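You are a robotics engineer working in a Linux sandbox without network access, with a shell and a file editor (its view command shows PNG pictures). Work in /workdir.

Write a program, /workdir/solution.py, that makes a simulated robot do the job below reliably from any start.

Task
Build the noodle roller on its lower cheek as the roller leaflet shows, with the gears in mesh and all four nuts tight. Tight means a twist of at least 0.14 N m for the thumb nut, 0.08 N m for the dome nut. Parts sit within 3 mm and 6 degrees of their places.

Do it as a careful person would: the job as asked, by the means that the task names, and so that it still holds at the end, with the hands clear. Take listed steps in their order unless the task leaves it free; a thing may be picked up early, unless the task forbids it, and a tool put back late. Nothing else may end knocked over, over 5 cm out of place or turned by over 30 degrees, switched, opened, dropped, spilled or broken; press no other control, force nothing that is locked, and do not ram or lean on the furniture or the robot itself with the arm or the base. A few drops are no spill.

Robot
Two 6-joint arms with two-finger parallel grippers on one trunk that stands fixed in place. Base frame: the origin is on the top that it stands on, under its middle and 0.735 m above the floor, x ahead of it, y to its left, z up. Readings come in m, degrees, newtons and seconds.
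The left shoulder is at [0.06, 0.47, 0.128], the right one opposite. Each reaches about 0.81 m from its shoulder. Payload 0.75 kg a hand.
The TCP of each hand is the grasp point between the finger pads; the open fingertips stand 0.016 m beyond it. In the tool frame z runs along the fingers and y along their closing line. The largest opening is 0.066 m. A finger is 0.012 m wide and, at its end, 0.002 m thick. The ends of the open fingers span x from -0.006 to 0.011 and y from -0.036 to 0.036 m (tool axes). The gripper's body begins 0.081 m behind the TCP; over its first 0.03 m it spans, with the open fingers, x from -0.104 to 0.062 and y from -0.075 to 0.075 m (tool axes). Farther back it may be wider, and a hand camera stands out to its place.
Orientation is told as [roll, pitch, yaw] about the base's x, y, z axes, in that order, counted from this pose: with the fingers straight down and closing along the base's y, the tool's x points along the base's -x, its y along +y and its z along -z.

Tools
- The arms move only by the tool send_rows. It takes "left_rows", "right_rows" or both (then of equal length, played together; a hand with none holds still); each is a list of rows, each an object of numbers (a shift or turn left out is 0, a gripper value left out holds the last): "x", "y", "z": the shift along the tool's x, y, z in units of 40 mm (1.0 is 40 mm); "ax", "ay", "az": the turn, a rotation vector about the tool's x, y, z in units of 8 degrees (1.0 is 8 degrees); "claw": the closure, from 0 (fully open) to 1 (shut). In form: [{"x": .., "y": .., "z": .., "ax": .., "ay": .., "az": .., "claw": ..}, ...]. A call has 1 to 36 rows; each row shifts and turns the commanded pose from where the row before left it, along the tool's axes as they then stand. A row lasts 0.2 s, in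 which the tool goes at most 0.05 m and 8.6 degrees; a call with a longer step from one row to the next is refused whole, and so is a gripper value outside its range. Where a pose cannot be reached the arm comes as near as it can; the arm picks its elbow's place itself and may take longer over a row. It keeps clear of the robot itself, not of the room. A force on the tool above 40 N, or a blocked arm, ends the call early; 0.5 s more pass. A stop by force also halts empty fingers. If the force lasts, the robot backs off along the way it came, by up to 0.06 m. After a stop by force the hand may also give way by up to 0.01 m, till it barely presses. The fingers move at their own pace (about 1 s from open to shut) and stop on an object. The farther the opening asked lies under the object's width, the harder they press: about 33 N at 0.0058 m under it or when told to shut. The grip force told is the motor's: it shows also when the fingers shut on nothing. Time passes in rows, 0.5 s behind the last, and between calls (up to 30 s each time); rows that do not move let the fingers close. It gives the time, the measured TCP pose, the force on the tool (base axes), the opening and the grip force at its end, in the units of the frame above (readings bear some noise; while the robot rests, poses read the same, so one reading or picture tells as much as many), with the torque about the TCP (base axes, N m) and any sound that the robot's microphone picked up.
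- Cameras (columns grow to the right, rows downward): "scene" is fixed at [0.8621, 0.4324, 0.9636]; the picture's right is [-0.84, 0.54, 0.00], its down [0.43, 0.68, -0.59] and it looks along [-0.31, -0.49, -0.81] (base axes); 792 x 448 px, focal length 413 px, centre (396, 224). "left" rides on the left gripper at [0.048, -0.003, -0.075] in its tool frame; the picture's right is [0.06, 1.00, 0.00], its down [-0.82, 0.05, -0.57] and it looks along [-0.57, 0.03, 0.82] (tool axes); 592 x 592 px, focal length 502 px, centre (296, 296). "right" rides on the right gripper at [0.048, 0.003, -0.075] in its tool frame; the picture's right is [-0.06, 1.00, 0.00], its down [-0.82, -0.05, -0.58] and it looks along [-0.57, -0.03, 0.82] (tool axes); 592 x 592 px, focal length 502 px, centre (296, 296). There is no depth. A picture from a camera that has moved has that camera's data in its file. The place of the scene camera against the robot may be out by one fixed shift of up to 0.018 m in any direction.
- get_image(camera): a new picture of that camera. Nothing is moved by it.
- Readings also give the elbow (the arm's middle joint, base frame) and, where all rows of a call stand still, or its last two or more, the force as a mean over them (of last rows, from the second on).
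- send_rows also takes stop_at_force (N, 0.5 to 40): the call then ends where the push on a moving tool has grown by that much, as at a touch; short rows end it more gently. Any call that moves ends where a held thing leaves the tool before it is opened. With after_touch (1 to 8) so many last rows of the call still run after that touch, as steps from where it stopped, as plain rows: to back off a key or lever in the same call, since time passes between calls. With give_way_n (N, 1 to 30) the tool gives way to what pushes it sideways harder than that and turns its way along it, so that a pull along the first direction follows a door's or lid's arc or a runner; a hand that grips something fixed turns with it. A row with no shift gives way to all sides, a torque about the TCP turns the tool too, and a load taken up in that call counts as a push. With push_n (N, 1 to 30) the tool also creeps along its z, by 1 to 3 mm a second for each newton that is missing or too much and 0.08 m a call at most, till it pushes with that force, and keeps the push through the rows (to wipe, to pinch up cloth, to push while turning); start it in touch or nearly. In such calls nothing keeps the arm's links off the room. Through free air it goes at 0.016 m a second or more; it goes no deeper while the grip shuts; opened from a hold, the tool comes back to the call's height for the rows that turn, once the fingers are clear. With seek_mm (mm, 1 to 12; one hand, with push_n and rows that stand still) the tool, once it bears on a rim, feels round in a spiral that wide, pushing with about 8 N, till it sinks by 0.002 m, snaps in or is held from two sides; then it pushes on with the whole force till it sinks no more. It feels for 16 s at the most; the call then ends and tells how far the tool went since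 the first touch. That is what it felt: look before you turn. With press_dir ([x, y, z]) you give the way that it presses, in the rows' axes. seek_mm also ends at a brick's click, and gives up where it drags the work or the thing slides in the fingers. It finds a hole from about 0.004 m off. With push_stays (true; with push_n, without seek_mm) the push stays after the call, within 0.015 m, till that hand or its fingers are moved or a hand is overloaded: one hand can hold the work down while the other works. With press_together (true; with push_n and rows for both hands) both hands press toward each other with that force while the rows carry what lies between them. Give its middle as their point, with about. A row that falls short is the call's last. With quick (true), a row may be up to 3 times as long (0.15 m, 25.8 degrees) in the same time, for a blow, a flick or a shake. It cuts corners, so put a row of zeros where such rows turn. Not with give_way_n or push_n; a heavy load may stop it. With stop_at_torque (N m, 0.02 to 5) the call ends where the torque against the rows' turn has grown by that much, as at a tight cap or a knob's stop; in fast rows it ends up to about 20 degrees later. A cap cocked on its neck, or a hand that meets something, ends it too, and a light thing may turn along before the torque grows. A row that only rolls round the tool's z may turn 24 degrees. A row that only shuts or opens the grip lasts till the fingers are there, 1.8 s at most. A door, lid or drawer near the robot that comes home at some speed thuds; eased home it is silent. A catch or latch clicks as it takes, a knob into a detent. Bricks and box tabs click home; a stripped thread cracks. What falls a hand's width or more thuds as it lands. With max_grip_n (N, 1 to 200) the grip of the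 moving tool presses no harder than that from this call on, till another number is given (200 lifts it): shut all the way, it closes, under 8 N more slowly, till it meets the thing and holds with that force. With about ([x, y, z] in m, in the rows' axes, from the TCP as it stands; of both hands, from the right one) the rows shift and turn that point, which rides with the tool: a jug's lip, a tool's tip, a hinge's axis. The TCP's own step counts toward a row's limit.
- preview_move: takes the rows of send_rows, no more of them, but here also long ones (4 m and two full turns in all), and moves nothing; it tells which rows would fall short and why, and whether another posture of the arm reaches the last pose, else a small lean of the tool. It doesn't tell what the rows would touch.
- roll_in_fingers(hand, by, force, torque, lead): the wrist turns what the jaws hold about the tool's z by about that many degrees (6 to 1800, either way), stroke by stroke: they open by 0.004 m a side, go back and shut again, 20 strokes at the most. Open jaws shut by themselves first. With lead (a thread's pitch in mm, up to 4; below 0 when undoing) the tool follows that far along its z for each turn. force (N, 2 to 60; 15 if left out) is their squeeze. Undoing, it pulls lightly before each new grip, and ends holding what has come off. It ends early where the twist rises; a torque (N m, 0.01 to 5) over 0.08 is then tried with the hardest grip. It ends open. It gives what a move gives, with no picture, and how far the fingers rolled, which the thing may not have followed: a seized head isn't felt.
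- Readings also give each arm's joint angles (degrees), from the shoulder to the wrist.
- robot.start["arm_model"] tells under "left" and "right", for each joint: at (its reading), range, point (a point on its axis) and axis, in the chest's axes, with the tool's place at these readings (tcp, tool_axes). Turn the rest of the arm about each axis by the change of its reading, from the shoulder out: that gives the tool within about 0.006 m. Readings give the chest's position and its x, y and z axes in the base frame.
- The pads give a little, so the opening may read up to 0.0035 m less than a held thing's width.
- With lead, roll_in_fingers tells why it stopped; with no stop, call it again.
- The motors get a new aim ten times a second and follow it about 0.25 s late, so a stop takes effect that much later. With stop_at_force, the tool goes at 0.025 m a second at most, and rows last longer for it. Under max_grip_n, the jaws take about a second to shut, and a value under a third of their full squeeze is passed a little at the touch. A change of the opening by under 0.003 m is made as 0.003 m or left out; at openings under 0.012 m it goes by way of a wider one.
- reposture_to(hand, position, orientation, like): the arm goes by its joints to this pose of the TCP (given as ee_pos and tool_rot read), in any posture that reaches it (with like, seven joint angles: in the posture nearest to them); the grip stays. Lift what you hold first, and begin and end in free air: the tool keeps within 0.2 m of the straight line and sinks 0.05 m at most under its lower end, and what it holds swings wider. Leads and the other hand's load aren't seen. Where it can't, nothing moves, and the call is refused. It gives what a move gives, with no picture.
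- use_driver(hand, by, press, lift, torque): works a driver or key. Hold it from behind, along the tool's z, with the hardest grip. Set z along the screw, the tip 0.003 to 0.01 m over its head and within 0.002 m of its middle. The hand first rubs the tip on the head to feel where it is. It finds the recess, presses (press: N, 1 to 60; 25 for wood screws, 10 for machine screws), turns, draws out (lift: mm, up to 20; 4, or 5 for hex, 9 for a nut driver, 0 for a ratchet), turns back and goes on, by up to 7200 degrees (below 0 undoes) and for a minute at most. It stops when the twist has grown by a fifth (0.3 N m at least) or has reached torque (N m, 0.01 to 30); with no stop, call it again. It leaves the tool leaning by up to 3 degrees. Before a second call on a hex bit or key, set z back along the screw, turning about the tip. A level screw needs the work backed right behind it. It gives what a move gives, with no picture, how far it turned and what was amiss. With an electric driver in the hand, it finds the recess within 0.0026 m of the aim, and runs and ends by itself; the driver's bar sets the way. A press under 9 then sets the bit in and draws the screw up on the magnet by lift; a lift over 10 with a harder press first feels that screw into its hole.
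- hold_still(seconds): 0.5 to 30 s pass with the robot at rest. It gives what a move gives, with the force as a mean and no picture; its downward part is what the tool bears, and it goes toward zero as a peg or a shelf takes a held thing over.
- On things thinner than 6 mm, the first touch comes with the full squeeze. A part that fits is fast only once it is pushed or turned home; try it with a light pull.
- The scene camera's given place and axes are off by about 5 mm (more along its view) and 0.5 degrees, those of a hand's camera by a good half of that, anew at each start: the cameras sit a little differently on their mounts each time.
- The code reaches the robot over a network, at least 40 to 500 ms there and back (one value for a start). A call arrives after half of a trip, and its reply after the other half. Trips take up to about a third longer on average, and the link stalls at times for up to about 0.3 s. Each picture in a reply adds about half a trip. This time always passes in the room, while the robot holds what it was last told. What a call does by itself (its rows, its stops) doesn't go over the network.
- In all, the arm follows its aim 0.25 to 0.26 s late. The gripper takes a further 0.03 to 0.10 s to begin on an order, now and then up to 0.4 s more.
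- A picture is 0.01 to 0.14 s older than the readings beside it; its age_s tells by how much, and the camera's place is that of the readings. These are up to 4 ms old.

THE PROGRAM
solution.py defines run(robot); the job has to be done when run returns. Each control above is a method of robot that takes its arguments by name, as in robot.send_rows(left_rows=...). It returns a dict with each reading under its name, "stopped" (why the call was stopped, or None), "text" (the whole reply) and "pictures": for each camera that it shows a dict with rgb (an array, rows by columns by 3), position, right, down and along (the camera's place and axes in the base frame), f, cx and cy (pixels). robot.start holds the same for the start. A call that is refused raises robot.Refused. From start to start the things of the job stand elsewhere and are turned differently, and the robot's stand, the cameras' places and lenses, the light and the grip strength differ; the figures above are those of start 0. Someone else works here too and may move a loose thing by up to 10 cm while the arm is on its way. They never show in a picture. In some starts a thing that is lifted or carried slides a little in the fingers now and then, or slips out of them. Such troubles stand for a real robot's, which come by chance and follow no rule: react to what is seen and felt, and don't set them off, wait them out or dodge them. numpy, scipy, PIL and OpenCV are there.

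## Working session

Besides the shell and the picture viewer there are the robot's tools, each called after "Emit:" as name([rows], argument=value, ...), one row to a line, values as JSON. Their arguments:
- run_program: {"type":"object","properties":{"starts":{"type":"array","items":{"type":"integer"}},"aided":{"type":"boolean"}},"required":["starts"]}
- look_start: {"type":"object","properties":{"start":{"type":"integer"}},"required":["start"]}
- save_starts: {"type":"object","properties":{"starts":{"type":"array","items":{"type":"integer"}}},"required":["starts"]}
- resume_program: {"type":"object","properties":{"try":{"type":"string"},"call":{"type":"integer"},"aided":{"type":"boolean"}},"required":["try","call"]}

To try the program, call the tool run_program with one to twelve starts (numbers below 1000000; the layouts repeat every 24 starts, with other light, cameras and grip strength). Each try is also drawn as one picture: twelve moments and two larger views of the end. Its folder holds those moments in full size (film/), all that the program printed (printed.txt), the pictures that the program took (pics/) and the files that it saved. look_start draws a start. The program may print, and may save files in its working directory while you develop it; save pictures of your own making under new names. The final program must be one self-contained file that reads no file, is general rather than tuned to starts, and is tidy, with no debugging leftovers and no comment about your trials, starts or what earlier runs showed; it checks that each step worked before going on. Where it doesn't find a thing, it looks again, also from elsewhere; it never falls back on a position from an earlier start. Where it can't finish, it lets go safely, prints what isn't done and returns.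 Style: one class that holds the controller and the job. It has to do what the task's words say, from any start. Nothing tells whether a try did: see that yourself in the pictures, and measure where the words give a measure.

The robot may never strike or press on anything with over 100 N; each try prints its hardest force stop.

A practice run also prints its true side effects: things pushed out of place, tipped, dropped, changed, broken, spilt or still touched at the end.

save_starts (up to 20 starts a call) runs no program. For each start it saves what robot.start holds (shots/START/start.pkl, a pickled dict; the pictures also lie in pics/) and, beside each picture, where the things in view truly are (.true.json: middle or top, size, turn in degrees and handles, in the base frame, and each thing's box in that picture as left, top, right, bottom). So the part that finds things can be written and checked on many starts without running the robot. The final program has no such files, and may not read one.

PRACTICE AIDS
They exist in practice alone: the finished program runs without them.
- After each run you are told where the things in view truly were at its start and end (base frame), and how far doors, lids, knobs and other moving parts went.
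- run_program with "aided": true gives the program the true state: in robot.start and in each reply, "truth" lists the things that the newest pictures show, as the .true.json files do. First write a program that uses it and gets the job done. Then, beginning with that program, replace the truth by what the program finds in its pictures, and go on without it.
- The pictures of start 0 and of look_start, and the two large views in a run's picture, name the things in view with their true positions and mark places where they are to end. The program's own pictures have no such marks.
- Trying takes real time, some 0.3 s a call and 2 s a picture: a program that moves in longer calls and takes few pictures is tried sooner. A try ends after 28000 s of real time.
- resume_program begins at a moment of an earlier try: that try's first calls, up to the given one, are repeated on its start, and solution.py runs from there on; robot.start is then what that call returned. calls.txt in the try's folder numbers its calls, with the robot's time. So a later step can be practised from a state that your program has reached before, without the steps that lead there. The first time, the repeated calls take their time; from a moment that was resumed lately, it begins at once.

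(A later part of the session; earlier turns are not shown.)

```bash
cd /workdir && cat src/e_finding.py src/f_planning.py
```

```text
    # ------------------------------------------------------------ finding parts

    def missing(self):
        return Counter(seat.kind for seat in SEATS) - Counter(part.kind for part in self.parts)

    def forget(self, part):
        self.parts = [other for other in self.parts if other is not part]

    def detect(self, views):
        """Adds the missing kinds of parts that the views show."""
        for view in views:
            colour = mat_colour(view, self.solids())
            view.mat = view.arm.mat = view.arm.mat if colour is None else colour
        peaks = tint_peaks(views, self.solids())
        for material, kinds in MATERIALS.items():
            for strength, place in sorted(peaks[material][:9], key=lambda peak: distances(peak[1], self.leaflet) < 0.025):
                wanted, solids = [kind for kind in kinds if kind in self.missing()], self.solids()
                if wanted and clearance(place[None], 0, solids[1:]) > 5 * MM:
                    share, kind, pose = self.recognise(wanted, views, place, solids)
                    LOG('detect', kind, round(share, 2), round(strength, 2), place * 1e3)
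                    if share > 0.59:
                        self.add(kind, at_rest(SHAPES[kind], pose))

    @staticmethod
    def recognise(kinds, views, place, solids):
        """Which of these kinds fits best near a place; the usual attitudes are tried first."""
        best = 0.0, None, None
        for stage in (0, 1):
            for kind in kinds:
                if best[0] < 0.67:
                    reach = 0.35 * SHAPES[kind].radius + 7 * MM
                    pose, share = search(SHAPES[kind], ATTITUDES[kind][stage], views, place, reach, solids)
                    best = max(best, (share, kind, pose), key=lambda fit: fit[0])
        return best

    def confirm(self, part, views):
        """Fits a loose part anew where it was last, and forgets it if it is not there."""
        seen, share = self.refit(part, part.pose, views, [5, 5, 5, 3, 3, 3])
        LOG('confirm', part.kind, DIFF(shift(*part.pose[:3, 3]), seen, part.pose), '%.2f' % share)
        part.pose = at_rest(part.shape, seen)
        if share < 0.6:
            self.forget(part)

    def refind(self, part):
        """Looks for a loose part at and round the place where it was last."""
        place = placed(part.pose, part.shape.middle) * (1, 1, 0) + (0, 0, 0.025)
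        arm = min(self.arms.values(), key=lambda arm: norm(place - placed(arm.base, arm.shoulder)))
        self.park(self.other(arm))
        views = [self.look(arm, place, swing, slant, 0.24 + part.shape.radius, lowest=0.1)
                 for swing, slant in ((0, 5), (55, 38), (-55, 38))]
        views = [view for view in views if view]
        self.confirm(part, views)
        if views and part.kind in self.missing():
            self.detect(views)

    def search_bench(self, turn):
        """Looks over the whole bench again, from other places in each turn, and finds the loose parts anew."""
        views = []
        for arm in self.arms.values():
            self.park(self.other(arm))
            side = -SIDE[arm.hand]
            for x, y, swing, slant in SURVEY:
                target = np.array([x + 45 * np.cos(2 * turn), side * y + 45 * np.sin(2 * turn), 15]) * MM
                views.append(self.look(arm, target, (-1) ** turn * side * swing, slant + 6, 0.36, lowest=0.2))
        views = [view for view in views if view]
        for part in self.parts:
            if part.home is None:
                middle = placed(part.pose, part.shape.middle)
                self.confirm(part, varied([view for view in views if in_sight(view, middle[None])[0]], middle, 5))
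        self.detect(views)

    # ------------------------------------------------------------ choosing grips

    def misgiving(self, tools):
        """What it costs to try attitudes of the hand again that have led to mishaps in this step."""
        return sum(4.0 * ((tools[..., :3, :3] * failed[:3, :3]).sum((-1, -2)) > 2.85) for failed in self.failures[1:])

    def stance(self, arm, tools, opening, solids, rise):
        """Joint angles for tool poses that the hand has to leave straight upward, and what speaks against each."""
        joints, raised = self.solve(arm, tools), self.solve(arm, shift(z=rise) @ tools)
        margin = np.minimum(self.margin(arm, joints), self.margin(arm, raised))
        slope, upward = np.abs(tools[:, 2, 1]), tools[:, 2, 2]
        lowest = (tools[:, 2, :3] @ HAND_CORNERS.T).min(1) + tools[:, 2, 3]
        cost = 25 / (np.abs(margin) + 3) + 12 * slope + 4 * (1 + upward) + self.misgiving(tools)
        cost[(margin < 0) | (slope > 0.5) | (upward > 0.1) | (lowest < 2 * MM)] = np.inf
        return Record(arm=arm, joints=joints, cost=cost, opening=opening, solids=solids, crowding={})

    def crowding(self, stance, index):
        """What the things around add to the cost of one of a stance's poses."""
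        if index not in stance.crowding:
            hand = stance.arm, stance.joints[index], stance.solids, stance.opening
            room = self.room(*hand, caution=3.5)
            free = room > 0 or (room > -0.012 and self.room(*hand, caution=0.5) > 0)
            stance.crowding[index] = -0.5 * min(room, 0) / MM if free else np.inf
        return stance.crowding[index]

    def easiest(self, stance, bound=np.inf):
        """The cost and the number of a stance's best pose; the number is None if no cost is under the bound."""
        best = None
        for index in np.argsort(stance.cost):
            if stance.cost[index] >= bound:
                break
            if stance.cost[index] + self.crowding(stance, index) < bound:
                bound, best = stance.cost[index] + stance.crowding[index], index
        return bound, best

    def grips(self, arm, part, site, pose, rise):
        """The stance for a site's grips, with the part in a pose."""
        key = arm.hand, id(site), pose.tobytes()
        if key not in self.stances:
            solids = self.solids(part) + solids_at(pose, part.shape.solids)
            self.stances[key] = self.stance(arm, pose @ site.tools, site.width + JAW_PLAY, solids, rise)
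        return self.stances[key]

    def transfer(self, part, start, goal=None, bound=np.inf):
        """The best way to bring a part to a pose, or else to its seat, in one grip; None if none is under the bound."""
        end, rise = (self.seat_pose(part), part.seat.depth + HOVER) if goal is None else (goal, LIFT)
        keyed = goal is None or part.shape.period == 360
        turns, plan = np.arange(0, 360, keyed * part.shape.period or 10), None
        for site, arm in product(GRIP_SITES[part.kind], self.arms.values()):
            take = self.grips(arm, part, site, start, LIFT)
            costs = take.cost + site.cost + site.blindness * (goal is None)
            first = np.flatnonzero(costs < bound)
            if not len(first):
                continue
            put = self.grips(arm, part, site, end, rise)
            first, turn = grid(first, turns)
            last = (first + turn * len(AZIMUTHS) // 360) % len(AZIMUTHS)
            costs = costs[first] + put.cost[last] + abs(take.joints[first] - put.joints[last])[:, 5] / 80
            for k in np.argsort(costs):
                if costs[k] >= bound:
                    break
                known = costs[k] + put.crowding.get(last[k], 0)
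                if known < bound and known + self.crowding(take, first[k]) < bound:
                    cost = costs[k] + take.crowding[first[k]] + self.crowding(put, last[k])
                    if cost < bound:
                        bound, plan = cost, Record(cost=cost, part=part, arm=arm, site=site, tool=site.tools[first[k]],
                                                   turn=spin("z", turn[k]), goal=goal)
        return plan

    def free_spots(self, part):
        """Roomy places on the board: one handy for each arm, and one for both."""
        x, y = grid(np.arange(-0.03, 0.205, 0.01), np.arange(-0.33, 0.335, 0.01))
        spots, cramped = np.c_[x, y, np.full_like(x, BOARD_TOP)], 0
        things = [solid for solid in self.solids(part) if solid is not self.fixtures[0]]
        for height, wanted, weight in ((0.005, part.shape.radius + 0.03, 10), (0.11, 0.095, 2)):
            room = np.min([distances(spots + (0, 0, height), solid) for solid in things], axis=0)
            cramped += weight * np.maximum(wanted - room, 0)
        far = [abs(norm((spots - placed(arm.base, arm.shoulder))[:, :2]) - 0.45) for arm in self.arms.values()]
        return spots[np.unique([(cramped + strain).argmin() for strain in (*far, np.maximum(*far))])]

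    def resting_places(self, part):
        """Poses in which the part can be set down, each with the upright pose at the same place."""
        own = [shift(*np.array(place) * MM) for kind, place in KIT_PLACES if kind == part.kind and kind != "sleeve"]
        places = [(pose, pose) for pose in own]
        for spot in self.free_spots(part):
            poses = [resting(part.shape, attitude, spot) for attitude in RESTS[part.kind]]
            places += [(pose, (own + poses)[0]) for pose in poses]
        return sorted(places, key=lambda place: tilt_of(place[0]) > 45)

    def choose(self, seat):
        """The next move toward filling a seat: straight there, or to where the part can be gripped better; or None."""
        self.stances, best = {}, Record(cost=90.0, part=None)
        parts = [part for part in self.parts if part.kind == seat.kind and part.home is None]
        for part in parts:
            part.seat, part.turn = seat, np.eye(4)
            part.mate = min(self.fitted(seat.mate), key=lambda mate: norm((mate.home - seat.pose)[:3, 3]))
            best = self.transfer(part, part.pose, None, best.cost) or best
        for part in parts:
            for goal, upright in self.resting_places(part) if best.cost > REGRIP_COST + 5 else []:
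                lying = int(tilt_of(goal) > 45)
                allowed = best.cost - REGRIP_COST * (1 + lying)
                first = self.transfer(part, part.pose, goal, allowed - 2)
                for end, more in [(None, 0)] + lying * [(upright, 2 * REGRIP_COST)] if first else []:
                    second = self.transfer(part, goal, end, allowed - first.cost - more)
                    if second:
                        first.cost += second.cost + more + best.cost - allowed
                        best = first
                        break
        return best if best.part else None

    # ------------------------------------------------------------ choosing how to turn nuts

    def over_nut(self, nut, attitude, height, bite):
        """The tool pose whose axis goes through a nut at this height, with the fingertips a bite past its top."""
        middle = placed(self.seat_pose(nut), (0, 0, height + THREADS[nut.kind].top - 4.5 * MM))
        return shift(*middle) @ attitude @ shift(z=bite + 4.5 * MM * attitude[..., 2, 2] - FINGERTIP[2])

    def stroke(self, nut, stance, height, solids, firm=False):
        """The best stroke for a nut at this height: a tool pose, and the angles between which it can turn clockwise.

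        A light stroke rolls the wrist; a firm one swings the whole hand round the nut's own axis.
        """
        def leeway(angles):
            swung = about(self.seat_pose(nut)[:3, 3], spin("z", -angles)) @ tool
            tools, reached = swung if firm else tool @ spin("z", angles), None
            for angle, joints, slope in zip(angles, self.solve(arm, tools), np.abs(tools[:, 2, 1])):
                if (slope > min(0.3, (2 * bite - 7 * MM) / width) or self.margin(arm, joints) < 0
                        or self.room(arm, joints + SAG, solids, width + JAW_PLAY, caution=0.5) < 0):
                    break
                reached = angle
            return reached

        arm, width = stance.arm, THREADS[nut.kind].width
        turns, best = np.arange(0, 25, 3) if firm else np.arange(0, 330, 4), Record(worth=0, length=0)
        for bite in BITES:
            if best.length < (48 if firm else 300):
                tool = self.over_nut(nut, stance.attitude, height, bite) @ shift(-2.5 * MM * firm)
                first, last = leeway(-turns) or 0, leeway(turns) or 0
                worth = (last - first) * (bite + 10 * MM)
                if worth > best.worth:
                    best = Record(worth=worth, tool=tool, first=first, last=last, length=last - first)
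        return best

    def upright_attitudes(self, nut):
        """For each arm and several directions, the least lean at which it reaches the nut; the least come first."""
        found, leans = [], np.arange(0, 50)
        for arm, swing in product(self.arms.values(), (0, -15, 15, -30, 30, -50, 50)):
            attitudes = leaning(heading(nut.pose[:3, 3] - placed(arm.base, arm.shoulder)) + swing, leans)
            tools = self.over_nut(nut, attitudes, 0, 8 * MM) @ spin("z", 180)
            elbow = self.solve(arm, tools)[:, 2] - max(arm.offsets[2], 0)
            raised = self.solve(arm, shift(z=8 * MM) @ tools @ shift(z=-HOVER))
            for index in np.flatnonzero((elbow > np.where(leans < 10, 55, 34)) & (self.margin(arm, raised) > 0))[:1]:
                found.append((leans[index] + abs(swing) / 50, arm, attitudes[index]))
        return sorted(found, key=lambda entry: entry[0])

    def knob_hold(self, arm, tool):
        """The other hand's best grip on the crank's knob while this one rolls in a pose; or None."""
        (crank,) = self.fitted("crank")
        solids = self.solids() + solids_at(tool, ROLLING_HAND) + self.body(arm, self.solve(arm, tool))[-1:]
        holds = self.stance(self.other(arm), crank.pose @ KNOB.tools, KNOB.width + JAW_PLAY, solids, LIFT)
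        cost, index = self.easiest(holds)
        return None if index is None else Record(cost=cost, tool=KNOB.tools[index], joints=holds.joints[index])

    def nut_stance(self, nut):
        """How a hand best stands over a nut, and for the dome nut how the other one holds the crank meanwhile."""
        best = Record(cost=np.inf)
        for cost, arm, attitude in self.upright_attitudes(nut):
            solids, hold = self.solids(nut), None
            if nut.kind == "dome nut" and cost + 6 < best.cost:
                hold = self.knob_hold(arm, self.over_nut(nut, attitude, 0, 8 * MM))
                cost += hold.cost if hold else np.inf
                solids += self.body(self.other(arm), hold.joints, KNOB.width + JAW_PLAY) if hold else []
            for roll in (180, 0, 135, 225, 90, 270, 45, 315):
                stance = Record(arm=arm, attitude=attitude @ spin("z", roll), hold=hold, rise=MM, drags=[0.09] * 3)
                if cost + 6 < best.cost and abs(stance.attitude[2, 1]) < 0.15:
                    light, firm = (self.stroke(nut, stance, 0, solids, firm).worth for firm in (False, True))
                    stance.cost = cost + 20 / light + 2 / firm + self.misgiving(stance.attitude) if light * firm else np.inf
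                    best = min(best, stance, key=lambda option: option.cost)
        if best.cost == np.inf:
            raise Trouble(f"there is no room to turn the {nut.kind}")
        return best
```

```bash
cd /workdir && cat src/g_handling.py src/h_nuts.py src/i_job.py
```

```text
    # ------------------------------------------------------------ handling parts

    def refit(self, part, pose, views, spread, pivot=None):
        pivot = shift(*placed(pose, part.shape.middle)) if pivot is None else pivot
        return track(part.shape, pose, views, pivot, spread, self.solids(part), part.least_share + 0.25)

    def play(self, arm, part):
        """The freedom of a part between a hand's fingers, or just let go by them."""
        ahead, axis = unit(np.cross(self.tool(arm)[:3, 1], part.pose[:3, 2])), part.pose[:3, 2]
        pivot = frame(np.c_[ahead, np.cross(axis, ahead), axis], placed(part.pose, part.site.centre))
        yaw = 4 if part.shape.period else 0.01
        return pivot, [0.5, 2, yaw, 2, 0.4, 1.5] if part.holder else [1.5, 1.5, yaw, 1, 1, 3]

    def check_grip(self, arm, *views):
        """Sees how the part lies in the fingers; tells whether it is seen there."""
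        part, tool = arm.held, self.tool(arm)
        part.pose = tool @ part.grip
        pivot, spread = self.play(arm, part)
        seen, share = self.refit(part, part.pose, views, spread, pivot)
        LOG('grip', part.kind, DIFF(pivot, seen, part.pose), '%.2f' % share, arm.width)
        part.pose, part.grip = seen, inverse(tool) @ seen
        return share > part.least_share

    def pick(self, plan):
        arm, part, width = plan.arm, plan.part, plan.site.width
        self.make_way(arm, part.pose @ plan.tool)
        grasp = self.solve(arm, part.pose @ plan.tool)
        opening = next((width + play for play in (0.018, 0.012) if self.room(arm, grasp, self.solids(), width + play) > 0),
                       width + JAW_PLAY)
        self.jaws(arm, opening, max_grip_n=200)
        self.travel(arm, self.solve(arm, shift(z=LIFT) @ part.pose @ plan.tool))
        self.glide(arm, shift(z=LIFT - 8 * MM) @ part.pose @ plan.tool)
        yaw = 3 if part.shape.period or 5 < tilt_of(part.pose) < 175 else 0.01
        seen, share = self.refit(part, part.pose, [self.snapshot(arm)], [0.01, 0.01, yaw, 2, 2, 0.1])
        LOG('pick', part.kind, plan.arm.hand, 'L%d' % ((180 - tilt_of(plan.tool)) * np.sign(plan.tool[2, 0])), 'c%d' % plan.cost, 'stage' if plan.goal is not None else '', (seen - part.pose)[:3, 3] * 1e3, '%.2f' % share)
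        if share < part.least_share:
            raise Trouble(f"the {part.kind} is not where it was")
        part.pose, part.site, part.turn = seen, plan.site, plan.turn
        self.grasp(arm, part, plan.tool)
        tool = self.tool(arm)
        self.glide(arm, shift(z=LIFT) @ tool, 5 * MM)
        if (self.tool(arm) - tool)[2, 3] < LIFT / 4:
            self.glide(arm, tool, push=0)
            self.release(arm)
            raise Trouble(f"the {part.kind} is stuck")
        if not self.check_grip(arm, self.snapshot(arm)):
            raise Trouble(f"the {part.kind} is not seen in the fingers")

    def grasp(self, arm, part, tool):
        """Comes down to a tool pose given in the part's frame, and shuts the fingers there."""
        self.glide(arm, shift(z=3 * MM) @ part.pose @ tool)
        self.settle(arm, shift(z=0.7 * MM) @ part.pose @ tool)
        self.jaws(arm, 0)
        if not -3.2 * MM < arm.width - part.site.width < 2 * MM:
            raise Trouble(f"the fingers missed the {part.kind}")
        off = placed(inverse(self.tool(arm)) @ part.pose, part.site.centre) - placed(inverse(tool), part.site.centre)
        part.grip = shift(*off * (1, 0, 1)) @ inverse(tool)
        arm.held, part.holder = part, arm

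    def release(self, arm):
        """Lets go of the part and rises from it."""
        part = arm.held
        self.glide(arm, self.tool(arm), push=0)
        part.pose = self.tool(arm) @ part.grip
        self.jaws(arm, part.site.width + JAW_PLAY)
        arm.held = part.holder = None
        self.glide(arm, shift(z=LIFT) @ self.tool(arm))

    def set_down(self, arm, goal):
        """Puts the held part down on the bench and sees how it has come to rest."""
        part, tool = arm.held, goal @ inverse(arm.held.grip)
        self.make_way(arm, tool)
        self.travel(arm, self.solve(arm, shift(z=LIFT) @ tool))
        self.check_grip(arm, self.snapshot(arm))
        if "roller" in part.kind and tilt_of(goal) < 1:
            tool = goal @ inverse(part.grip)
        lowest = [placed(pose, part.shape.points)[:, 2].min() for pose in (goal, tool @ part.grip)]
        tool = shift(z=lowest[0] - lowest[1]) @ tool
        self.glide(arm, shift(z=4 * MM) @ tool)
        self.glide(arm, tool, 2 * MM, push=1.5)
        self.release(arm)
        self.refind(part)

    def put_aside(self, arm):
        """Sets the held part down wherever its present grip allows."""
        part = arm.held
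        turns = spin("z", np.arange(0, 360, 360 if part.shape.period == 360 else 15))
        goals = np.vstack([goal @ turns for goal, _ in self.resting_places(part)])
        stance = self.stance(arm, goals @ inverse(part.grip), part.site.width + JAW_PLAY, self.solids(), LIFT)
        stance.cost += REGRIP_COST * 2 * (tilt_of(goals) > 45)
        _, index = self.easiest(stance)
        if index is None:
            raise Trouble(f"there is no place to put the {part.kind} down")
        self.set_down(arm, goals[index])

    # ------------------------------------------------------------ assembling

    def fitted(self, kind=None):
        return [part for part in self.parts if part.home is not None and kind in (None, part.kind)]

    def locate_assembly(self, views, members):
        """Follows the assembly, which may have slid in its nest or ridden up on a peg of it."""
        whole = joined([member for member in members if member.kind in FRAMEWORK])
        others = self.solids(*(member for member in members if member.kind in FRAMEWORK))
        pose, share = track(whole, self.assembly, views, self.assembly @ shift(*ASSEMBLY_MIDDLE), [1, 1, 3, 3, 3, 1], others, 0.55)
        LOG(quiet=(share < .55 or tilt_of(pose) > 1) and LOG('ASSEMBLY', '%.2f' % share, DIFF(shift(*ASSEMBLY_MIDDLE), pose, np.eye(4))))
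        level = shift(*placed(pose, ASSEMBLY_MIDDLE)[:2]) @ spin("z", yaw_of(pose)) @ shift(*-ASSEMBLY_MIDDLE[:2])
        self.assembly = level if tilt_of(pose) < 1.5 else pose
        for member in members:
            member.pose = self.assembly @ member.home
        return share

    def inspect(self, arm, part):
        """Fits the assembly and a part at it to the pictures of both hands.

        All ends up as this arm sees it; the other camera gets a motion of its own. Returns the share seen of the part.
        """
        views = [self.snapshot(arm), self.snapshot(self.other(arm))]
        members = [member for member in self.fitted() if member is not part]
        self.locate_assembly(views, members)
        if part.holder:
            self.check_grip(arm, *views)
        else:
            (pivot, spread), goal = self.play(arm, part), self.seat_pose(part)
            guesses = part.pose, shift(z=(part.pose - goal)[2, 3] * (part.kind in THREADS)) @ goal
            part.pose, _ = max((self.refit(part, guess, views, spread, pivot) for guess in guesses), key=lambda fit: fit[1])
        middle = self.assembly @ shift(*ASSEMBLY_MIDDLE)
        freedoms = [self.play(arm, part), (middle, [0.3, 0.3, 1, 1.5, 1.5, 0.7]), (middle, [0.3, 0.3, 0.3, 1, 1, 1])]
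        views[1].movers, movers = [2], [[0]]
        LOG(quiet=(P0 := part.pose, V0 := views[1].pose))
        for member in members:
            turning = member.kind in TURNING
            movers.append([1])
            if turning or member is part.mate:
                movers[-1] = [len(freedoms), 1]
                freedoms.append((member.pose, [0.25, 0.25, 5 if turning else 0.01, 0.2, 0.2, 0.1]))
        for sharpness, reaches in ((1, (6, 5, 4, 3)), (4, (4, 3, 2, 2))):
            close = closeups(views, placed(part.pose, part.shape.middle), 0.2, sharpness)
            bodies = [(body.shape, body.pose, numbers) for body, numbers in zip([part] + members, movers)]
            motions = fit_bodies(bodies, freedoms, close, reaches, self.solids(part, *members))
            for body, numbers in zip([part] + members, movers):
                body.pose = moved(body.pose, motions, numbers)
            self.assembly = motions[1] @ self.assembly
            for view in views + close:
                view.pose = inverse(moved(np.eye(4), motions, view.movers)) @ view.pose
        for member in members:
            member.home = member.home @ spin("z", yaw_of(inverse(self.assembly @ member.home) @ member.pose))
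        if part.holder:
            part.grip = inverse(self.tool(arm)) @ part.pose
        share = agreement(part.shape, part.pose, close, self.solids(part))
        LOG('see', DIFF(freedoms[0][0], part.pose, P0), '%.2f' % share, 'A', DIFF(middle, self.assembly, np.eye(4)), 'O', DIFF(middle, views[1].pose, V0)[3:], 'M', (part.mate.pose @ inverse(self.assembly @ part.mate.home) @ part.pose - part.pose)[:2, 3] * 1e3)
        return share

    @staticmethod
    def seat_pose(part):
        """Where the part is to end, going by how its mate stands now."""
        pose = part.mate.pose @ inverse(part.mate.home) @ part.seat.pose @ part.turn
        return pose @ spin("z", wrapped(yaw_of(part.mate.pose) - yaw_of(pose), 90) if part.kind in KEYED else 0)

    def height(self, arm, goal):
        return (self.tool(arm) @ arm.held.grip - goal)[2, 3]

    def lower(self, arm, goal, stride, push=0, sway=0):
        """Takes the held part a stride down toward its goal, swaying it round with the wrist; returns its height."""
        tool, point, height = goal @ inverse(arm.held.grip), arm.held.grip[:3, 3], self.height(arm, goal)
        count = 13 if sway else 2 + int(stride / (6 * MM))
        heights = np.linspace(height, max(height - stride, -MM), count + 1)[1:]
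        path = np.array(self.line(arm, shift(z=heights) @ tool, point))
        phase = np.arange(count) * 2 * np.pi / 5
        circle_round = np.c_[np.cos(phase), np.sin(phase)] * sway * np.sqrt(np.sin(np.linspace(0.3, np.pi, count)).clip(0))[:, None]
        path[:, 3:5] += circle_round @ np.linalg.pinv(jacobian(arm, path[0], point)[3:5, 3:5]).T
        self.follow(arm, path, push=push)
        LOG(' low %.0f %d %.1f' % (stride * 1e3, push, sway * 1e3), (self.tool(arm) @ arm.held.grip - goal)[:3, 3] * 1e3)
        return self.height(arm, goal)

    def hover(self, arm):
        """Brings the held part just over its mate, looking until both stay as they were seen."""
        part = arm.held
        for _ in range(4):
            tool = self.seat_pose(part) @ inverse(part.grip)
            self.glide(arm, shift(z=part.seat.depth + 9 * MM) @ tool, point=part.grip[:3, 3])
            if self.inspect(arm, part) < part.least_share - 0.05:
                raise Trouble(f"the {part.kind} is not seen in the fingers")
            distance, angle = gap(tool, self.seat_pose(part) @ inverse(part.grip))
            if distance < 3 * MM and angle < 3:
                break
        joints = self.solve(arm, self.seat_pose(part) @ inverse(part.grip))
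        if self.margin(arm, joints) < -6 or self.room(arm, joints, self.solids(), arm.width, caution=0) < -4 * MM:
            raise Trouble(f"the {part.kind} has shifted too far in the fingers")
        self.settle(arm, shift(z=part.seat.depth + 3 * MM) @ self.seat_pose(part) @ inverse(part.grip), part.grip[:3, 3])

    def sink(self, arm, goal, until, hardest):
        """Lowers the part to a height, pushing harder and swaying where it sticks; tells whether it got there."""
        part, height, push = arm.held, self.height(arm, goal), 0
        while height > until and push <= hardest:
            stride = 30 * MM if part.kind == "sleeve" and height < part.seat.depth - 10 * MM else 8 * MM
            before, height = height, self.lower(arm, goal, *((2 * MM, push, 1.3 * MM) if push else (stride,)))
            push = 0 if before - height > (2 * MM if push else 0.6 * stride) else 2 * push or 2
        return height <= until

    def mesh(self, arm):
        """Turns the second gear, and its roller with it, until its teeth drop between those of the first."""
        gear, (first,) = arm.held, self.fitted("gear")
        if not self.sink(arm, self.seat_pose(gear), 19 * MM, 16):
            return
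        for trial in (0, 0, 4, -4, 8, -8):
            self.inspect(arm, gear)
            phase = yaw_of(first.home) + yaw_of(inverse(self.assembly) @ gear.pose)
            turn = spin("z", yaw_of(inverse(self.seat_pose(gear)) @ gear.pose) + wrapped(15 - phase, 30) + trial)
            LOG('mesh', phase, yaw_of(turn))
            gear.mate.home, gear.mate.pose = gear.mate.home @ turn, gear.mate.pose @ turn
            self.glide(arm, shift(z=13 * MM) @ self.seat_pose(gear) @ inverse(gear.grip), point=gear.grip[:3, 3], push=0)
            if self.sink(arm, self.seat_pose(gear), 7 * MM, 4):
                return

    def insert(self, arm):
        """Puts the held part into its seat; a nut goes as far as the start of its thread."""
        part, depth = arm.held, arm.held.seat.depth
        way = shift(z=np.linspace(depth + HOVER, 0, 4)) @ self.seat_pose(part) @ inverse(part.grip)
        self.make_way(arm, *way)
        self.travel(arm, self.solve(arm, way[0]))
        for _ in range(5):
            self.hover(arm)
            if self.sink(arm, self.seat_pose(part), depth - 3 * MM, 4):
                break
        else:
            raise Trouble(f"the {part.kind} does not enter")
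        if part.kind == "gear" and self.fitted("gear"):
            self.mesh(arm)
        home = depth - 3 * MM if part.kind in THREADS else 1.5 * MM
        for hardest in (8, 16, 16):
            if not arm.held:
                self.grasp(arm, part, inverse(part.grip))
            self.sink(arm, self.seat_pose(part), home, hardest)
            self.release(arm)
            share = self.inspect(arm, part)
            off = (part.pose - self.seat_pose(part))[:3, 3]
            LOG('seated', part.kind, off * 1e3, 'yaw %.1f' % yaw_of(inverse(self.seat_pose(part)) @ part.pose))
            if share < 0.35 or norm(off[:2]) > 3 * MM:
                break
            if norm(off[:2]) < 2 * MM and off[2] < home:
                part.home = part.seat.pose @ spin("z", yaw_of(inverse(self.assembly @ part.seat.pose) @ part.pose))
                part.home = shift(z=off[2] * (part.kind in THREADS)) @ part.home
                return
        raise Trouble(f"the {part.kind} does not go home")

    # ------------------------------------------------------------ screwing

    def wrist_torque(self, arm):
        """How hard the wrist is turning clockwise."""
        return -forward(arm, arm.told)[:3, 2] @ self.reply[f"{arm.hand}_torque"]

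    def nut_height(self, arm, nut):
        """Sees how far above its seat the nut stands."""
        nut.pose = shift(z=(nut.home - nut.seat.pose)[2, 3]) @ self.seat_pose(nut)
        share = self.inspect(arm, nut)
        off = (nut.pose - self.seat_pose(nut))[:3, 3]
        LOG('height', off * 1e3, 'was %.1f' % ((nut.home - nut.seat.pose)[2, 3] * 1e3))
        if share < 0.3 or norm(off[:2]) > 3 * MM:
            raise Trouble(f"the {nut.kind} is not seen on its thread")
        nut.home = shift(z=max(off[2], 0)) @ nut.seat.pose
        return max(off[2], 0)

    def begin_stroke(self, nut, stance, height, firm=False):
        """Brings the open jaws round the nut, ready for a stroke, and returns that stroke."""
        arm = stance.arm
        stroke = self.stroke(nut, stance, height, self.obstacles(arm, nut), firm)
        if not stroke.length:
            raise Trouble(f"there is no room to turn the {nut.kind}")
        swung_back = about(self.seat_pose(nut)[:3, 3], spin("z", -stroke.first))
        start = (swung_back if firm else shift(z=-stance.rise)) @ stroke.tool
        self.glide(arm, start, 16 * MM)
        self.settle(arm, start)
        LOG('stroke', stroke.first, stroke.last, 'bite %.1f' % (stroke.worth / stroke.length * 1e3 - 10), 'q3 %d' % arm.told[2], 'rise %.1f' % (stance.rise * 1e3))
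        return stroke

    def run_down(self, nut, stance, height):
        """Turns the nut some way down with a light grip; tells whether it should be on its seat by now.

        The jaws shut only a little below its width, so they cannot shove it if they lose it.
        """
        arm, thread, target = stance.arm, THREADS[nut.kind], max(height - 2.5 * MM, MM) * (height > 1.7 * MM)
        stroke = self.begin_stroke(nut, stance, target)
        aim = self.aim_for(arm, self.solve(arm, shift(z=-stance.rise) @ stroke.tool))
        gain, last, rises = -stance.attitude[2, 2] * thread.pitch / 360, 0, []
        while height > target and len(rises) < 10:
            to_go = (height - target) / gain
            share = min(1, max(90, to_go + (30 if target else -140)) / stroke.length)
            back, (first, last) = last, share * np.array([stroke.first, stroke.last])
            self.send(arm, [thread.width + JAW_PLAY, *aim @ spin("z", np.linspace(back, first, 3)[bool(rises):]),
                            thread.width - 3.5 * MM, *aim @ spin("z", np.linspace(first, last, 3)[1:])], max_grip_n=8)
            rises.append((self.tool(arm) - stroke.tool)[2, 3])
            LOG(' roll %d' % (last - first), 'T%d' % (1e3 * self.wrist_torque(arm)), 'w%.1f' % (arm.width * 1e3), self.reply[arm.hand + '_grip_force'], (self.tool(arm) - stroke.tool)[:3, 3] * 1e3)
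            if arm.width < thread.width - 2.3 * MM:
                break
            height -= gain * (last - first)
            nut.home = shift(z=max(height, 0)) @ nut.seat.pose
            stance.drags.append(self.wrist_torque(arm))
            if abs(sum(rises[-2:])) > 6 * MM:
                break
        stance.rise = np.clip(stance.rise + sum(rises) / (len(rises) + 2), -2 * MM, 3 * MM)
        self.send(arm, [thread.width + JAW_PLAY, *aim @ spin("z", [last / 2, 0])], max_grip_n=200)
        return height <= 0

    def tighten(self, nut, stance):
        """Twists the nut with the hardest grip until the fingers slip on it; tells whether it is tight by then."""
        arm, thread = stance.arm, THREADS[nut.kind]
        for _ in range(4):
            stroke, turned, twists = self.begin_stroke(nut, stance, 0, firm=True), 0, []
            self.jaws(arm, thread.width - JAW_PLAY)
            centre = placed(inverse(self.tool(arm)) @ self.seat_pose(nut), (0, 0, thread.top - 4.5 * MM))
            while len(twists) < 5 and (twists or turned < stroke.length) and arm.width > thread.width - 3 * MM:
                step = 2.5 if twists else min(10, stroke.length - turned)
                swing = about(placed(self.tool(arm), centre), spin("z", -step))
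                self.glide(arm, swing @ self.tool(arm), 14 * MM, centre, push=0)
                twist_now = (self.wrist_torque(arm) - np.median(stance.drags)) / -stance.attitude[2, 2]
                LOG(' twist %d' % (twist_now * 1e3), 'w%.1f' % (arm.width * 1e3), (placed(self.tool(arm), centre) - placed(self.seat_pose(nut), (0, 0, thread.top - 4.5 * MM))) * 1e3)
                twists = twists + [twist_now] if np.mean(twists + [twist_now]) > 0.7 * thread.twist else []
                turned += step
            self.jaws(arm, thread.width + JAW_PLAY)
            if len(twists) == 5 and np.mean(twists[1:]) > 1.1 * thread.twist:
                return True
            if turned < stroke.length:
                break
        return False

    def hold_knob(self, arm, hold, nut):
        """Takes the crank's knob, so that the roller cannot turn along with the dome nut."""
        (crank,) = self.fitted("crank")
        self.make_way(arm, crank.pose @ hold.tool)
        self.jaws(arm, KNOB.width + JAW_PLAY)
        self.travel(arm, self.solve(arm, shift(z=LIFT) @ crank.pose @ hold.tool))
        self.nut_height(arm, nut)
        self.glide(arm, shift(z=3 * MM) @ crank.pose @ hold.tool)
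        self.settle(arm, crank.pose @ hold.tool)
        self.jaws(arm, 0, max_grip_n=12)
        if abs(arm.width - KNOB.width) > 3 * MM:
            raise Trouble("the fingers missed the crank's knob")
        self.glide(arm, self.tool(arm), push=0)

    def leave_knob(self, arm, nut):
        """Swings the crank by its knob to where the leaflet shows it, and lets go."""
        (crank,) = self.fitted("crank")
        for _ in range(4):
            off = np.clip(wrapped(yaw_of(crank.seat.pose) - yaw_of(crank.home)), -20, 20)
            knobs = (crank.pose @ spin("z", [0, off]) @ shift(*KNOB.centre))[:, :3, 3]
            tool = shift(*(knobs[1] - knobs[0])[:2]) @ self.tool(arm)
            joints = self.solve(arm, tool)
            LOG('crank off %.1f' % off, self.margin(arm, joints), self.room(arm, joints, self.obstacles(arm, crank), arm.width, caution=0))
            if (abs(off) < 2.5 or self.margin(arm, joints) < -3
                    or self.room(arm, joints, self.obstacles(arm, crank), arm.width, caution=0) < 0):
                break
            self.glide(arm, tool, 3 * MM, push=0)
            for part in self.fitted():
                if part.kind in TURNING:
                    part.home = part.home @ spin("z", off * np.sign(part.home[1, 3]))
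            self.nut_height(self.other(arm), nut)
        self.jaws(arm, KNOB.width + JAW_PLAY, max_grip_n=200)

    def screw(self, nut):
        """Runs a nut down its thread and tightens it."""
        stance = self.nut_stance(nut)
        arm, height = stance.arm, (nut.home - nut.seat.pose)[2, 3]
        tool = self.over_nut(nut, stance.attitude, height, 8 * MM)
        LOG('screw', arm.hand, '%d' % (180 - tilt_of(tool)), 'c%d' % stance.cost)
        if stance.hold:
            self.hold_knob(self.other(arm), stance.hold, nut)
        else:
            self.make_way(arm, *tool @ spin("z", (-135, -45, 45, 135)))
        self.jaws(arm, THREADS[nut.kind].width + JAW_PLAY, max_grip_n=200)
        self.travel(arm, self.solve(arm, tool @ shift(z=-HOVER)))
        heights, seated = [self.nut_height(arm, nut)], False
        while not (seated and heights[-1] < MM and self.tighten(nut, stance)):
            if len(heights) > 6 and min(heights[-6:]) > min(heights[:-6]) - 0.3 * MM:
                raise Trouble(f"the {nut.kind} does not come tight")
            seated = self.run_down(nut, stance, heights[-1])
            heights.append(self.nut_height(arm, nut))
        self.glide(arm, tool @ shift(z=-HOVER))
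        if self.nut_height(arm, nut) > 1.5 * MM:
            raise Trouble(f"the {nut.kind} has jammed above its seat")
        nut.home = nut.seat.pose
        if stance.hold:
            self.leave_knob(self.other(arm), nut)

    # ------------------------------------------------------------ the sequence

    def recover(self):
        """After a mishap: frees both hands, and sees where the part in work has got to."""
        for arm in self.arms.values():
            part = arm.held
            if part:
                self.jaws(arm, 0)
                part.pose = self.tool(arm) @ part.grip
                if arm.width < 2 * MM:
                    arm.held = part.holder = None
            elif self.reply[f"{arm.hand}_grip_force"] > 2:
                self.jaws(arm, arm.width + JAW_PLAY)
            self.regain(arm)
        part, self.in_work = self.in_work, None
        for arm in self.arms.values():
            if arm.held:
                return self.put_aside(arm)
        if part and part.home is None:
            self.refind(part)

    def next_move(self, seat):
        plan = self.choose(seat)
        if plan is None:
            self.search_bench(len(self.failures) + 1)
            plan = self.choose(seat)
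        if plan is None:
            raise Trouble(f"no {seat.kind} is found within reach")
        return plan

    def fill(self, seat):
        """Carries out one step of the leaflet, trying anew after a mishap."""
        self.failures, part = [], None
        for _ in range(14):
            try:
                if part is None or part.home is None:
                    plan = self.next_move(seat)
                    part = self.in_work = plan.part
                    self.pick(plan)
                    if plan.goal is not None:
                        self.set_down(plan.arm, plan.goal @ plan.turn)
                        continue
                    self.insert(plan.arm)
                if seat.kind in THREADS:
                    LOG(quiet=CHECK(self, 'screw'))
                    self.screw(part)
                return
            except (Trouble, self.robot.Refused) as trouble:
                LOG('TROUBLE', trouble)
                self.failures.append(self.tool(self.last_moved))
                if len(self.failures) > MISHAPS:
                    raise
                self.recover()
        raise Trouble(f"the {seat.kind} cannot be brought to its seat")

    def withdraw(self):
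        """Lets go of everything and takes both hands away."""
        for step in (self.recover, *[lambda arm=arm: self.park(arm) for arm in self.arms.values()] * 2):
            try:
                step()
            except (Trouble, self.robot.Refused) as trouble:
                LOG('TROUBLE', trouble)
                continue

    def run(self):
        left_to_do = list(SEATS)
        try:
            self.find_bench()
            for arm in self.arms.values():
                self.survey(arm)
            self.detect(self.views)
            while left_to_do:
                self.fill(left_to_do[0])
                left_to_do.pop(0)
        except (Trouble, self.robot.Refused) as trouble:
            print(f"Stopped, as {trouble}. Not fitted: {', '.join(seat.kind for seat in left_to_do)}.")
        self.withdraw()


def run(robot):
    RollerBuilder(robot).run()
```

```bash
cd /workdir && cat dev/hooks.py exp/full.py dev/build.sh dev/ed.py dev/tw.py; cat tmp/smoke.py
```

```text
# ======== DEV HOOKS ========
import pickle as _pk, time as _time, traceback as _tb, os as _os
np.set_printoptions(linewidth=220, suppress=True, precision=2)
cv2.setNumThreads(1)
_LOG = open('log.txt', 'w', buffering=1)
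CAP = 1e9; _T0 = _time.time()
class Spy:
    def __init__(s, robot, n=0):
        s.r, s.start, s.Refused, s.n, s.f, s.clock, s.truth = robot, robot.start, robot.Refused, n, open('calls.pk', 'wb'), 0, robot.start.get('truth')
        global SPY; SPY = s
        _pk.dump(('start', {}, {a: b for a, b in robot.start.items() if a != 'pictures'}), s.f)
    def __getattr__(s, name):
        def call(**k):
            if _time.time() - _T0 > CAP * 60 and not s.__dict__.get('capped'): s.capped = 1; raise TimeoutError('cap')
            o = getattr(s.r, name)(**k); o['wall'] = _time.time() - _T0; s.n += 1; s.clock = o.get('clock', s.clock)
            if 'truth' in o and name == 'get_image': s.truth = o['truth']
            _pk.dump((name, k, {a: b for a, b in o.items() if a != 'pictures'}), s.f); s.f.flush()
            odd = [l for l in o['text'].split('\n') if not l.startswith(('stops so far', 'hardest press', 'clock', 'left_', 'right_', 'chest', 'left joints', 'right joints'))]
            if name != 'get_image' and (odd or o['stopped']): LOG('  !!', name, odd or o['stopped'])
            return o
        return call
def LOG(*a): print(f'[{SPY.n} {SPY.clock:.0f}s]', *a, file=_LOG)
def _keep(view, name, **more):
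    cv2.imwrite(name + '.jpg', view.rgb[..., ::-1], [cv2.IMWRITE_JPEG_QUALITY, 97, cv2.IMWRITE_JPEG_SAMPLING_FACTOR, cv2.IMWRITE_JPEG_SAMPLING_FACTOR_444])
    view.name = _os.path.abspath(name)
    _pk.dump({**{k: v for k, v in vars(view).items() if k not in ('rgb', 'free')}, 'free': cv2.imencode('.png', view.free)[1], 'truth': SPY.truth, **more}, open(name + '.pk', 'wb'))
_snapshot = RollerBuilder.snapshot
def _snap(self, arm):
    view = _snapshot(self, arm)
    _os.makedirs('v', exist_ok=True)
    light = Record(**{**vars(view), 'arm': Record(**{**vars(arm), 'held': None, 'sightings': None})})
    _keep(light, f'v/{SPY.n:04d}', parts=[{k: v for k, v in vars(p).items() if k not in ('shape', 'holder', 'seat', 'mate', 'site')} | {'held': bool(p.holder)} for p in self.parts], fixtures=self.fixtures[len(FIXTURES):], base=self.base)
    view.name = light.name
    return view
RollerBuilder.snapshot = _snap

def CHECK(job, name):
    r = job.robot; job.robot = None; job.stances = {}; V = job.views, job.scene
    if name != 'surveyed': job.views, job.scene = [], None
    job.reply = {a: b for a, b in job.reply.items() if a != 'pictures'}
    class P(_pk.Pickler):
        def persistent_id(s, o):
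            for k, sh in SHAPES.items():
                if o is sh: return ('shape', k)
            if isinstance(o, Record) and hasattr(o, 'blindness'): return ('site', *next((k, i) for k, l in GRIP_SITES.items() for i, s in enumerate(l) if s is o))
            if isinstance(o, np.ndarray) and o.dtype == np.uint8 and o.size > 1e5:
                return ('img', cv2.imencode('.jpg' if o.ndim == 3 else '.png', o, [cv2.IMWRITE_JPEG_QUALITY, 97, cv2.IMWRITE_JPEG_SAMPLING_FACTOR, cv2.IMWRITE_JPEG_SAMPLING_FACTOR_444] if o.ndim == 3 else [])[1].tobytes())
    with open(f'state_{SPY.n}.pk', 'wb') as f: P(f).dump(vars(job))
    job.robot = r; job.views, job.scene = V; LOG('CHECK', name)
def RESUME(robot, path):
    class U(_pk.Unpickler):
        def persistent_load(s, i): return SHAPES[i[1]] if i[0] == 'shape' else GRIP_SITES[i[1]][i[2]] if i[0] == 'site' else cv2.imdecode(np.frombuffer(i[1], np.uint8), -1)
    job = RollerBuilder.__new__(RollerBuilder); vars(job).update(U(open('/workdir/runs/' + path + '.pk', 'rb')).load())
    job.robot = Spy(robot, int(path.rsplit('_', 1)[1])); old = [a.told for a in job.arms.values()]
    if 'left_ee_pos' in robot.start: job.read(robot.start)
    LOG('resumed', np.array([a.told for a in job.arms.values()]) - old)
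    return job
_log0 = LOG
def LOG(*a, quiet=None):
    if a: _log0(*a)
def DIFF(pivot, a, b): return untwist(inverse(pivot) @ a @ inverse(b) @ pivot) * np.repeat([57.3, 1e3], 3)
START = int(_os.getcwd().rsplit('start', 1)[1]) if 'start' in _os.getcwd() else -1
MISHAPS = 3; CAP = 100
RES = {}
def run(robot):
    try:
        if START in RES: job = RESUME(robot, RES[START])
        else:
            job = RollerBuilder(Spy(robot)); job.find_bench()
            for arm in job.arms.values(): job.survey(arm)
            job.detect(job.views); LOG(job.missing())
        for p in job.fitted():
            if p.kind in THREADS and p.home is not p.seat.pose: job.in_work = p; job.screw(p)
        for st in SEATS[len(job.fitted()) - 4:]:
            CHECK(job, st.kind); job.fill(st)
        LOG('DONE')
    except Exception: LOG(_tb.format_exc())
    CHECK(job, 'end'); job.in_work = None; job.withdraw()
#!/bin/bash
# build.sh [experiment.py]  -> solution.py (without argument: the final file, LOG lines stripped)
cd /workdir
if [ -n "$1" ]; then cat src/*.py dev/hooks.py "$1" > solution.py; else cat src/*.py | grep -v '^ *LOG(' > solution.py; fi
python3 -m py_compile solution.py && wc -l solution.py
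def sub(f,a,b,n=1):
    f='/workdir/src/'+F[f];t=open(f).read();assert t.count(a)>=1,(f,a);open(f,'w').write(t.replace(a,b) if n==0 else t.replace(a,b,n))
def cut(f,a,b,new):
    f='/workdir/src/'+F[f];t=open(f).read();i=t.index(a);j=t.index(b,i) if b else len(t);open(f,'w').write(t[:i]+new+t[j:])
import os
F={n[0]:n for n in os.listdir('/workdir/src') if n.endswith('.py')}
# tw.py RUN a b : per call tool yaw, tip, width, grip, torque, force
exec(open('/workdir/dev/lib.py').read())
run,a,b=sys.argv[1],int(sys.argv[2]),int(sys.argv[3])
job=state(run);L=calls('/workdir/runs/'+run);off=int(os.environ.get('OFF',0));p0=None
for n in range(a,b+1):
    name,k,o=L[n-off]
    if name=='get_image': continue
    job.read(o);h=k.get('hand') or ('left' if 'left_rows' in k else 'right');arm=job.arms[h];T=job.tool(arm)
    print(n,h[0],'r%d'%len(k.get(h+'_rows',[])),'yaw %.1f'%heading(T[:3,1]),'tip',(placed(T,FINGERTIP*(0,0,1))*1e3).round(1),'w%.1f'%(arm.width*1e3),'g%.0f'%o[h+'_grip_force'],'T%d'%(job.wrist_torque(arm)*1e3),'F',(arm.base[:3,:3]@o[h+'_ft_force']).round(0),'t%.0f'%o['clock'])
# whole job offline with a fake arm and no vision
exec(open('/workdir/dev/fake.py').read())
MISHAPS=0;CHECK=lambda *a:0
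_L=LOG
LOG=lambda *a,**k:a and a[0] in os.environ.get('L','').split(',') and _L('  ',*a)
for s in map(int,sys.argv[1:]):
    job=layout(s);fake(job);t=time.time();job.robot.Refused=KeyError;job.reply=dict(job.reply)
    job.snapshot=lambda a:Record();job.refit=lambda p,pose,*a:(pose,.8);job.synchronise=lambda a:0
    def inspect(arm,p):
        if p.holder: p.pose=job.tool(arm)@p.grip
        else: p.pose=shift(z=(.005 if p.home is None else (p.home-p.seat.pose)[2,3])*(p.kind in THREADS))@job.seat_pose(p)
        for m in job.fitted(): m.pose=m.home
        return .8
    job.inspect=inspect
    job.wrist_torque=lambda a:.4 if 'tighten' in [f.name for f in traceback.extract_stack()] else .09
    def sb(turn): raise Trouble('search')
    job.search_bench=sb
    r0=job.route
    def route(arm,goal):
        try: return r0(arm,goal)
        except Trouble:
            ends=np.array([job.joints(arm),goal]);free=job.passage(arm,ends)
            load=placed(arm.held.grip,arm.held.shape.points) if arm.held else np.zeros((0,3))
            for e in ends:
                print('end',arm.hand,e,(arm.base@forward(arm,e))[:3,3]*1e3,(arm.base@forward(arm,e))[:3,2],'exits',len(job.exits(arm,e)),'margin',job.margin(arm,e),'room',job.room(arm,e,job.solids(),arm.width,load)*1e3,job.room(arm,e,job.body(job.other(arm)),arm.width,load)*1e3)
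                for h in job.solve(arm,shift(z=np.arange(1,2)*.01)@arm.base@forward(arm,e)): print('    ',h,'%.1f %.1f %.1f'%(job.margin(arm,h),job.room(arm,h,job.solids(),arm.width,load)*1e3,job.room(arm,h,job.body(job.other(arm)),arm.width,load)*1e3),free(e,h))
            raise
    if 'V' in os.environ: job.route=route
    try:
        for st in SEATS: job.fill(st)
        job.in_work=None;job.withdraw();r=[bool(np.abs(job.joints(a)-PARKED)[:3].max()<6) for a in job.arms.values()]
    except Exception as e: r=(st.kind,repr(e),[f'{f.name}:{f.lineno}' for f in traceback.extract_tb(e.__traceback__)])
    print(s,r,'calls',job.n,'sim %.0fs cpu %.0fs'%(job.rows*.2,time.time()-t),flush=True)
```

```bash
cd /workdir && grep -h '!!' runs/022_*/log.txt | cut -c1-200 | sed 's/^\[[0-9 s]*\]//' | sort | uniq -c | sort -rn | head -8; grep -n "^def " src/c_vision.py; sed -n '/^def edge_maps/,/^def [a-z_]*(.*XXXX/p' src/c_vision.py | sed -n '/^def scan/,/^def search/p' | head -70; sed -n '/^def resting/,$p' src/c_vision.py | head -60
```

```text
      2    !! send_rows ['stopped in row 9 (right hand): the held thing left the tool; the commanded pose is now the measured one']
      2    !! send_rows ['stopped in row 24 (right hand): the held thing left the tool; the commanded pose is now the measured one']
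      1    !! send_rows ['stopped in row 7 (right hand): the held thing left the tool; the commanded pose is now the measured one']
      1    !! send_rows ['stopped in row 7 (left hand): the held thing left the tool; the commanded pose is now the measured one']
      1    !! send_rows ['stopped in row 6 (left hand): the held thing left the tool; the commanded pose is now the measured one']
      1    !! send_rows ['stopped in row 4 (right hand): the held thing left the tool; the commanded pose is now the measured one']
      1    !! send_rows ['stopped in row 33 (left hand): the held thing left the tool; the commanded pose is now the measured one']
      1    !! send_rows ['stopped in row 27 (right hand): the held thing left the tool; the commanded pose is now the measured one']
5:def picture_pose(picture):
10:def make_view(picture, pose):
16:def project(view, points):
21:def sample(image, pixels, method=cv2.INTER_LINEAR):
29:def in_sight(view, points, blockers=()):
35:def mask_fingers(view, mount, opening):
45:def blurred(image, sigma):
49:def light(view, sigma=0.8):
54:def redness(view):
59:def white_line(view):
66:def outline_in(view, edges, pose, blockers=(), rim_only=False):
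83:def snap(image, outline, reach, ridge=False):
99:def fit_motions(freedoms, measure, reaches):
132:def slide(image, outline, reach, step):
141:def locate_camera(view, cheeks, blockers, doubt):
179:def locate_mount(views, mount):
215:def plan_view(view, image, height, xs, ys):
221:def find_board(view):
246:def find_leaflet(view):
264:def closeups(views, point, radius, sharpness):
286:def varied(views, point, count):
300:def fit_bodies(bodies, freedoms, views, reaches, blockers):
315:def moved(pose, motions, movers):
321:def fit_shape(shape, pose, views, spread, reaches, blockers=(), pivot=None):
327:def agreement(shape, pose, views, blockers=()):
340:def ramp(values, low, high):
344:def colour_logs(view):
350:def mat_colour(view, blockers):
357:def tints(view):
370:def tint_peaks(views, blockers):
396:def edge_maps(view):
407:def edge_windows(view, half):
413:def scan(shape, pose, views, pivot, spread, blockers):
449:def track(shape, pose, views, pivot, spread, blockers, enough):
464:def search(shape, attitudes, views, place, reach, blockers):
494:def best_fit(shape, guesses, views, blockers):
512:def at_rest(shape, pose):
528:def resting(shape, attitude, place):
534:def round_attitudes(tilts, phases=(0,)):
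539:def long_attitudes(leans, step=6):
def scan(shape, pose, views, pivot, spread, blockers):
    """A few unlike poses, out of many within a wide spread, at which a model's outline lies best on edges."""
    def scored(changes):
        motions = shift(*changes[:, 3:].T)
        motions[:, :3, :3] = Rotation.from_rotvec(changes[:, :3]).as_matrix()
        motions, scores = pivot @ motions @ inverse(pivot), np.zeros(len(changes))
        for view, maps, outline in sights:
            every = 1 + len(outline.points) // 200
            points = outline.points[::every] @ motions[:, :3, :3].swapaxes(1, 2) + motions[:, None, :3, 3]
            pixels = np.clip(project(view, points) + 1.5, 0, np.array(maps.shape[:0:-1]) - 1).astype(int)
            directions = np.round(heading(outline.normals[::every]) / 22.5).astype(int) % 8
            scores += maps[directions, pixels[..., 1], pixels[..., 0]] @ outline.lengths[::every] * every
        order = np.argsort(-scores)[:400]
        return changes[order], motions[order] @ pose

    def unlike(poses, count):
        middles, axes = poses[:, :3] @ np.r_[shape.middle, 1], poses[:, :3, 2 * (shape.period < 360):3]
        marks, kept = np.c_[middles, 0.6 * shape.radius * axes.reshape(len(poses), -1)], [0]
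        for index, mark in enumerate(marks):
            if len(kept) < count and norm(marks[kept] - mark).min() > 2.5 * MM / sharpness:
                kept.append(index)
        return kept

    sharpness, solids = min(1.2, 0.055 / shape.radius), solids_at(pose, shape.solids) + list(blockers)
    sights = [(view, np.pad(edge_maps(view), ((0, 0), (1, 1), (1, 1))),
               outline_in(Record(**{**vars(view), "free": np.ones_like(view.free)}), shape.edges, pose, solids))
              for view in closeups(views, placed(pose, shape.middle), shape.radius + 12 * MM, sharpness)]
    scales, chance = spread * np.repeat([np.radians(1), MM], 3), np.random.default_rng(0)
    leaders = np.zeros((1, 6))
    for share, draws, count in ((1, 4000, 40), (0.35, 2000, 16), (0.15, 1000, 8), (0.07, 500, 4)):
        changes, poses = scored(np.vstack([leaders, np.resize(leaders, (draws, 6)) + chance.normal(0, share, (draws, 6)) * scales]))
        kept = unlike(poses, count)
        leaders = changes[kept]
    return poses[kept]


def track(shape, pose, views, pivot, spread, blockers, enough):
    """A model's pose fitted to the views, and the share seen of it; if that is not enough, a wider spread is scanned."""
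    def fitted(guess, first_reaches):
        for sharpness, reaches in ((1.6, first_reaches), (4, (4, 3, 2, 2))):
            close = closeups(views, placed(guess, shape.middle), shape.radius + 5 * MM, sharpness)
            guess = fit_shape(shape, guess, close, spread, reaches, blockers, pivot)
        return guess, agreement(shape, guess, close, blockers)

    fits, spread = [fitted(pose, (6, 5, 4, 3))], np.array(spread)
    if fits[0][1] < enough:
        wider = (fitted(guess, (4, 3, 3)) for guess in scan(shape, pose, views, pivot, 3 * spread * (spread >= 1), blockers))
        fits += [fit for fit in wider if fit[1] > fits[0][1] + 0.06]
    return max(fits, key=lambda fit: fit[1])


def search(shape, attitudes, views, place, reach, blockers):
def resting(shape, attitude, place):
    """The pose of a part that rests in an attitude with its middle over a place."""
    pose = attitude @ shift(*-shape.middle)
    return shift(*place) @ shift(z=-placed(pose, shape.edges[:, :3])[:, 2].min()) @ pose


def round_attitudes(tilts, phases=(0,)):
    return [spin("z", azimuth) @ spin("y", tilt) @ spin("z", phase) for tilt in tilts for phase in phases
            for azimuth in np.linspace(0, 360, 1 + int(27 * np.sin(np.radians(tilt))), endpoint=False)]


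def long_attitudes(leans, step=6):
    return [spin("z", yaw) @ spin("y", pitch) @ spin("x", roll) for pitch, roll in leans for yaw in range(0, 360, step)]


ANY_WAY = [round_attitudes([0, 180]), round_attitudes(range(15, 180, 15))]
CRANK_UP = long_attitudes([(12, 0), (0, 0), (26, 0)])
CRANK_OVER = long_attitudes([(pitch, roll) for pitch in (-12, 0, 12) for roll in (-95, 95)] + [(-12, 0)])
LYING = [long_attitudes([(90, 0)], 4), long_attitudes([(82, 0), (98, 0)], 4)]
ATTITUDES = {
    "bush": ANY_WAY, "dome nut": ANY_WAY, "thumb nut": ANY_WAY, "crank": [CRANK_UP, CRANK_OVER],
    "gear": [round_attitudes([0], (0, 7.5, 15, 22.5)), round_attitudes([15, 30, 45, 60, 75, 90], (0, 10, 20))],
    "sleeve": [[np.eye(4)] + LYING[0][:45], LYING[1][:90]], "short roller": LYING, "long roller": LYING,
    "upper cheek": [long_attitudes([(0, 0)], 3), long_attitudes([(10, 0), (-10, 0), (0, 8), (0, -8)])],
}
MATERIALS = {"red": ["upper cheek"], "white": ["gear"], "black": ["sleeve", "thumb nut"], "brass": ["bush", "dome nut"],
             "steel": ["crank", "long roller", "short roller"]}
ON_SIDE = long_attitudes([(90, 0)], 30)
RESTS = {**dict.fromkeys(["bush", "thumb nut", "dome nut", "sleeve", "gear"], [np.eye(4)] + ON_SIDE),
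         "crank": long_attitudes([(11, 0), (0, 89), (0, -89)], 30),
         "short roller": ON_SIDE, "long roller": ON_SIDE, "upper cheek": [np.eye(4)]}
```

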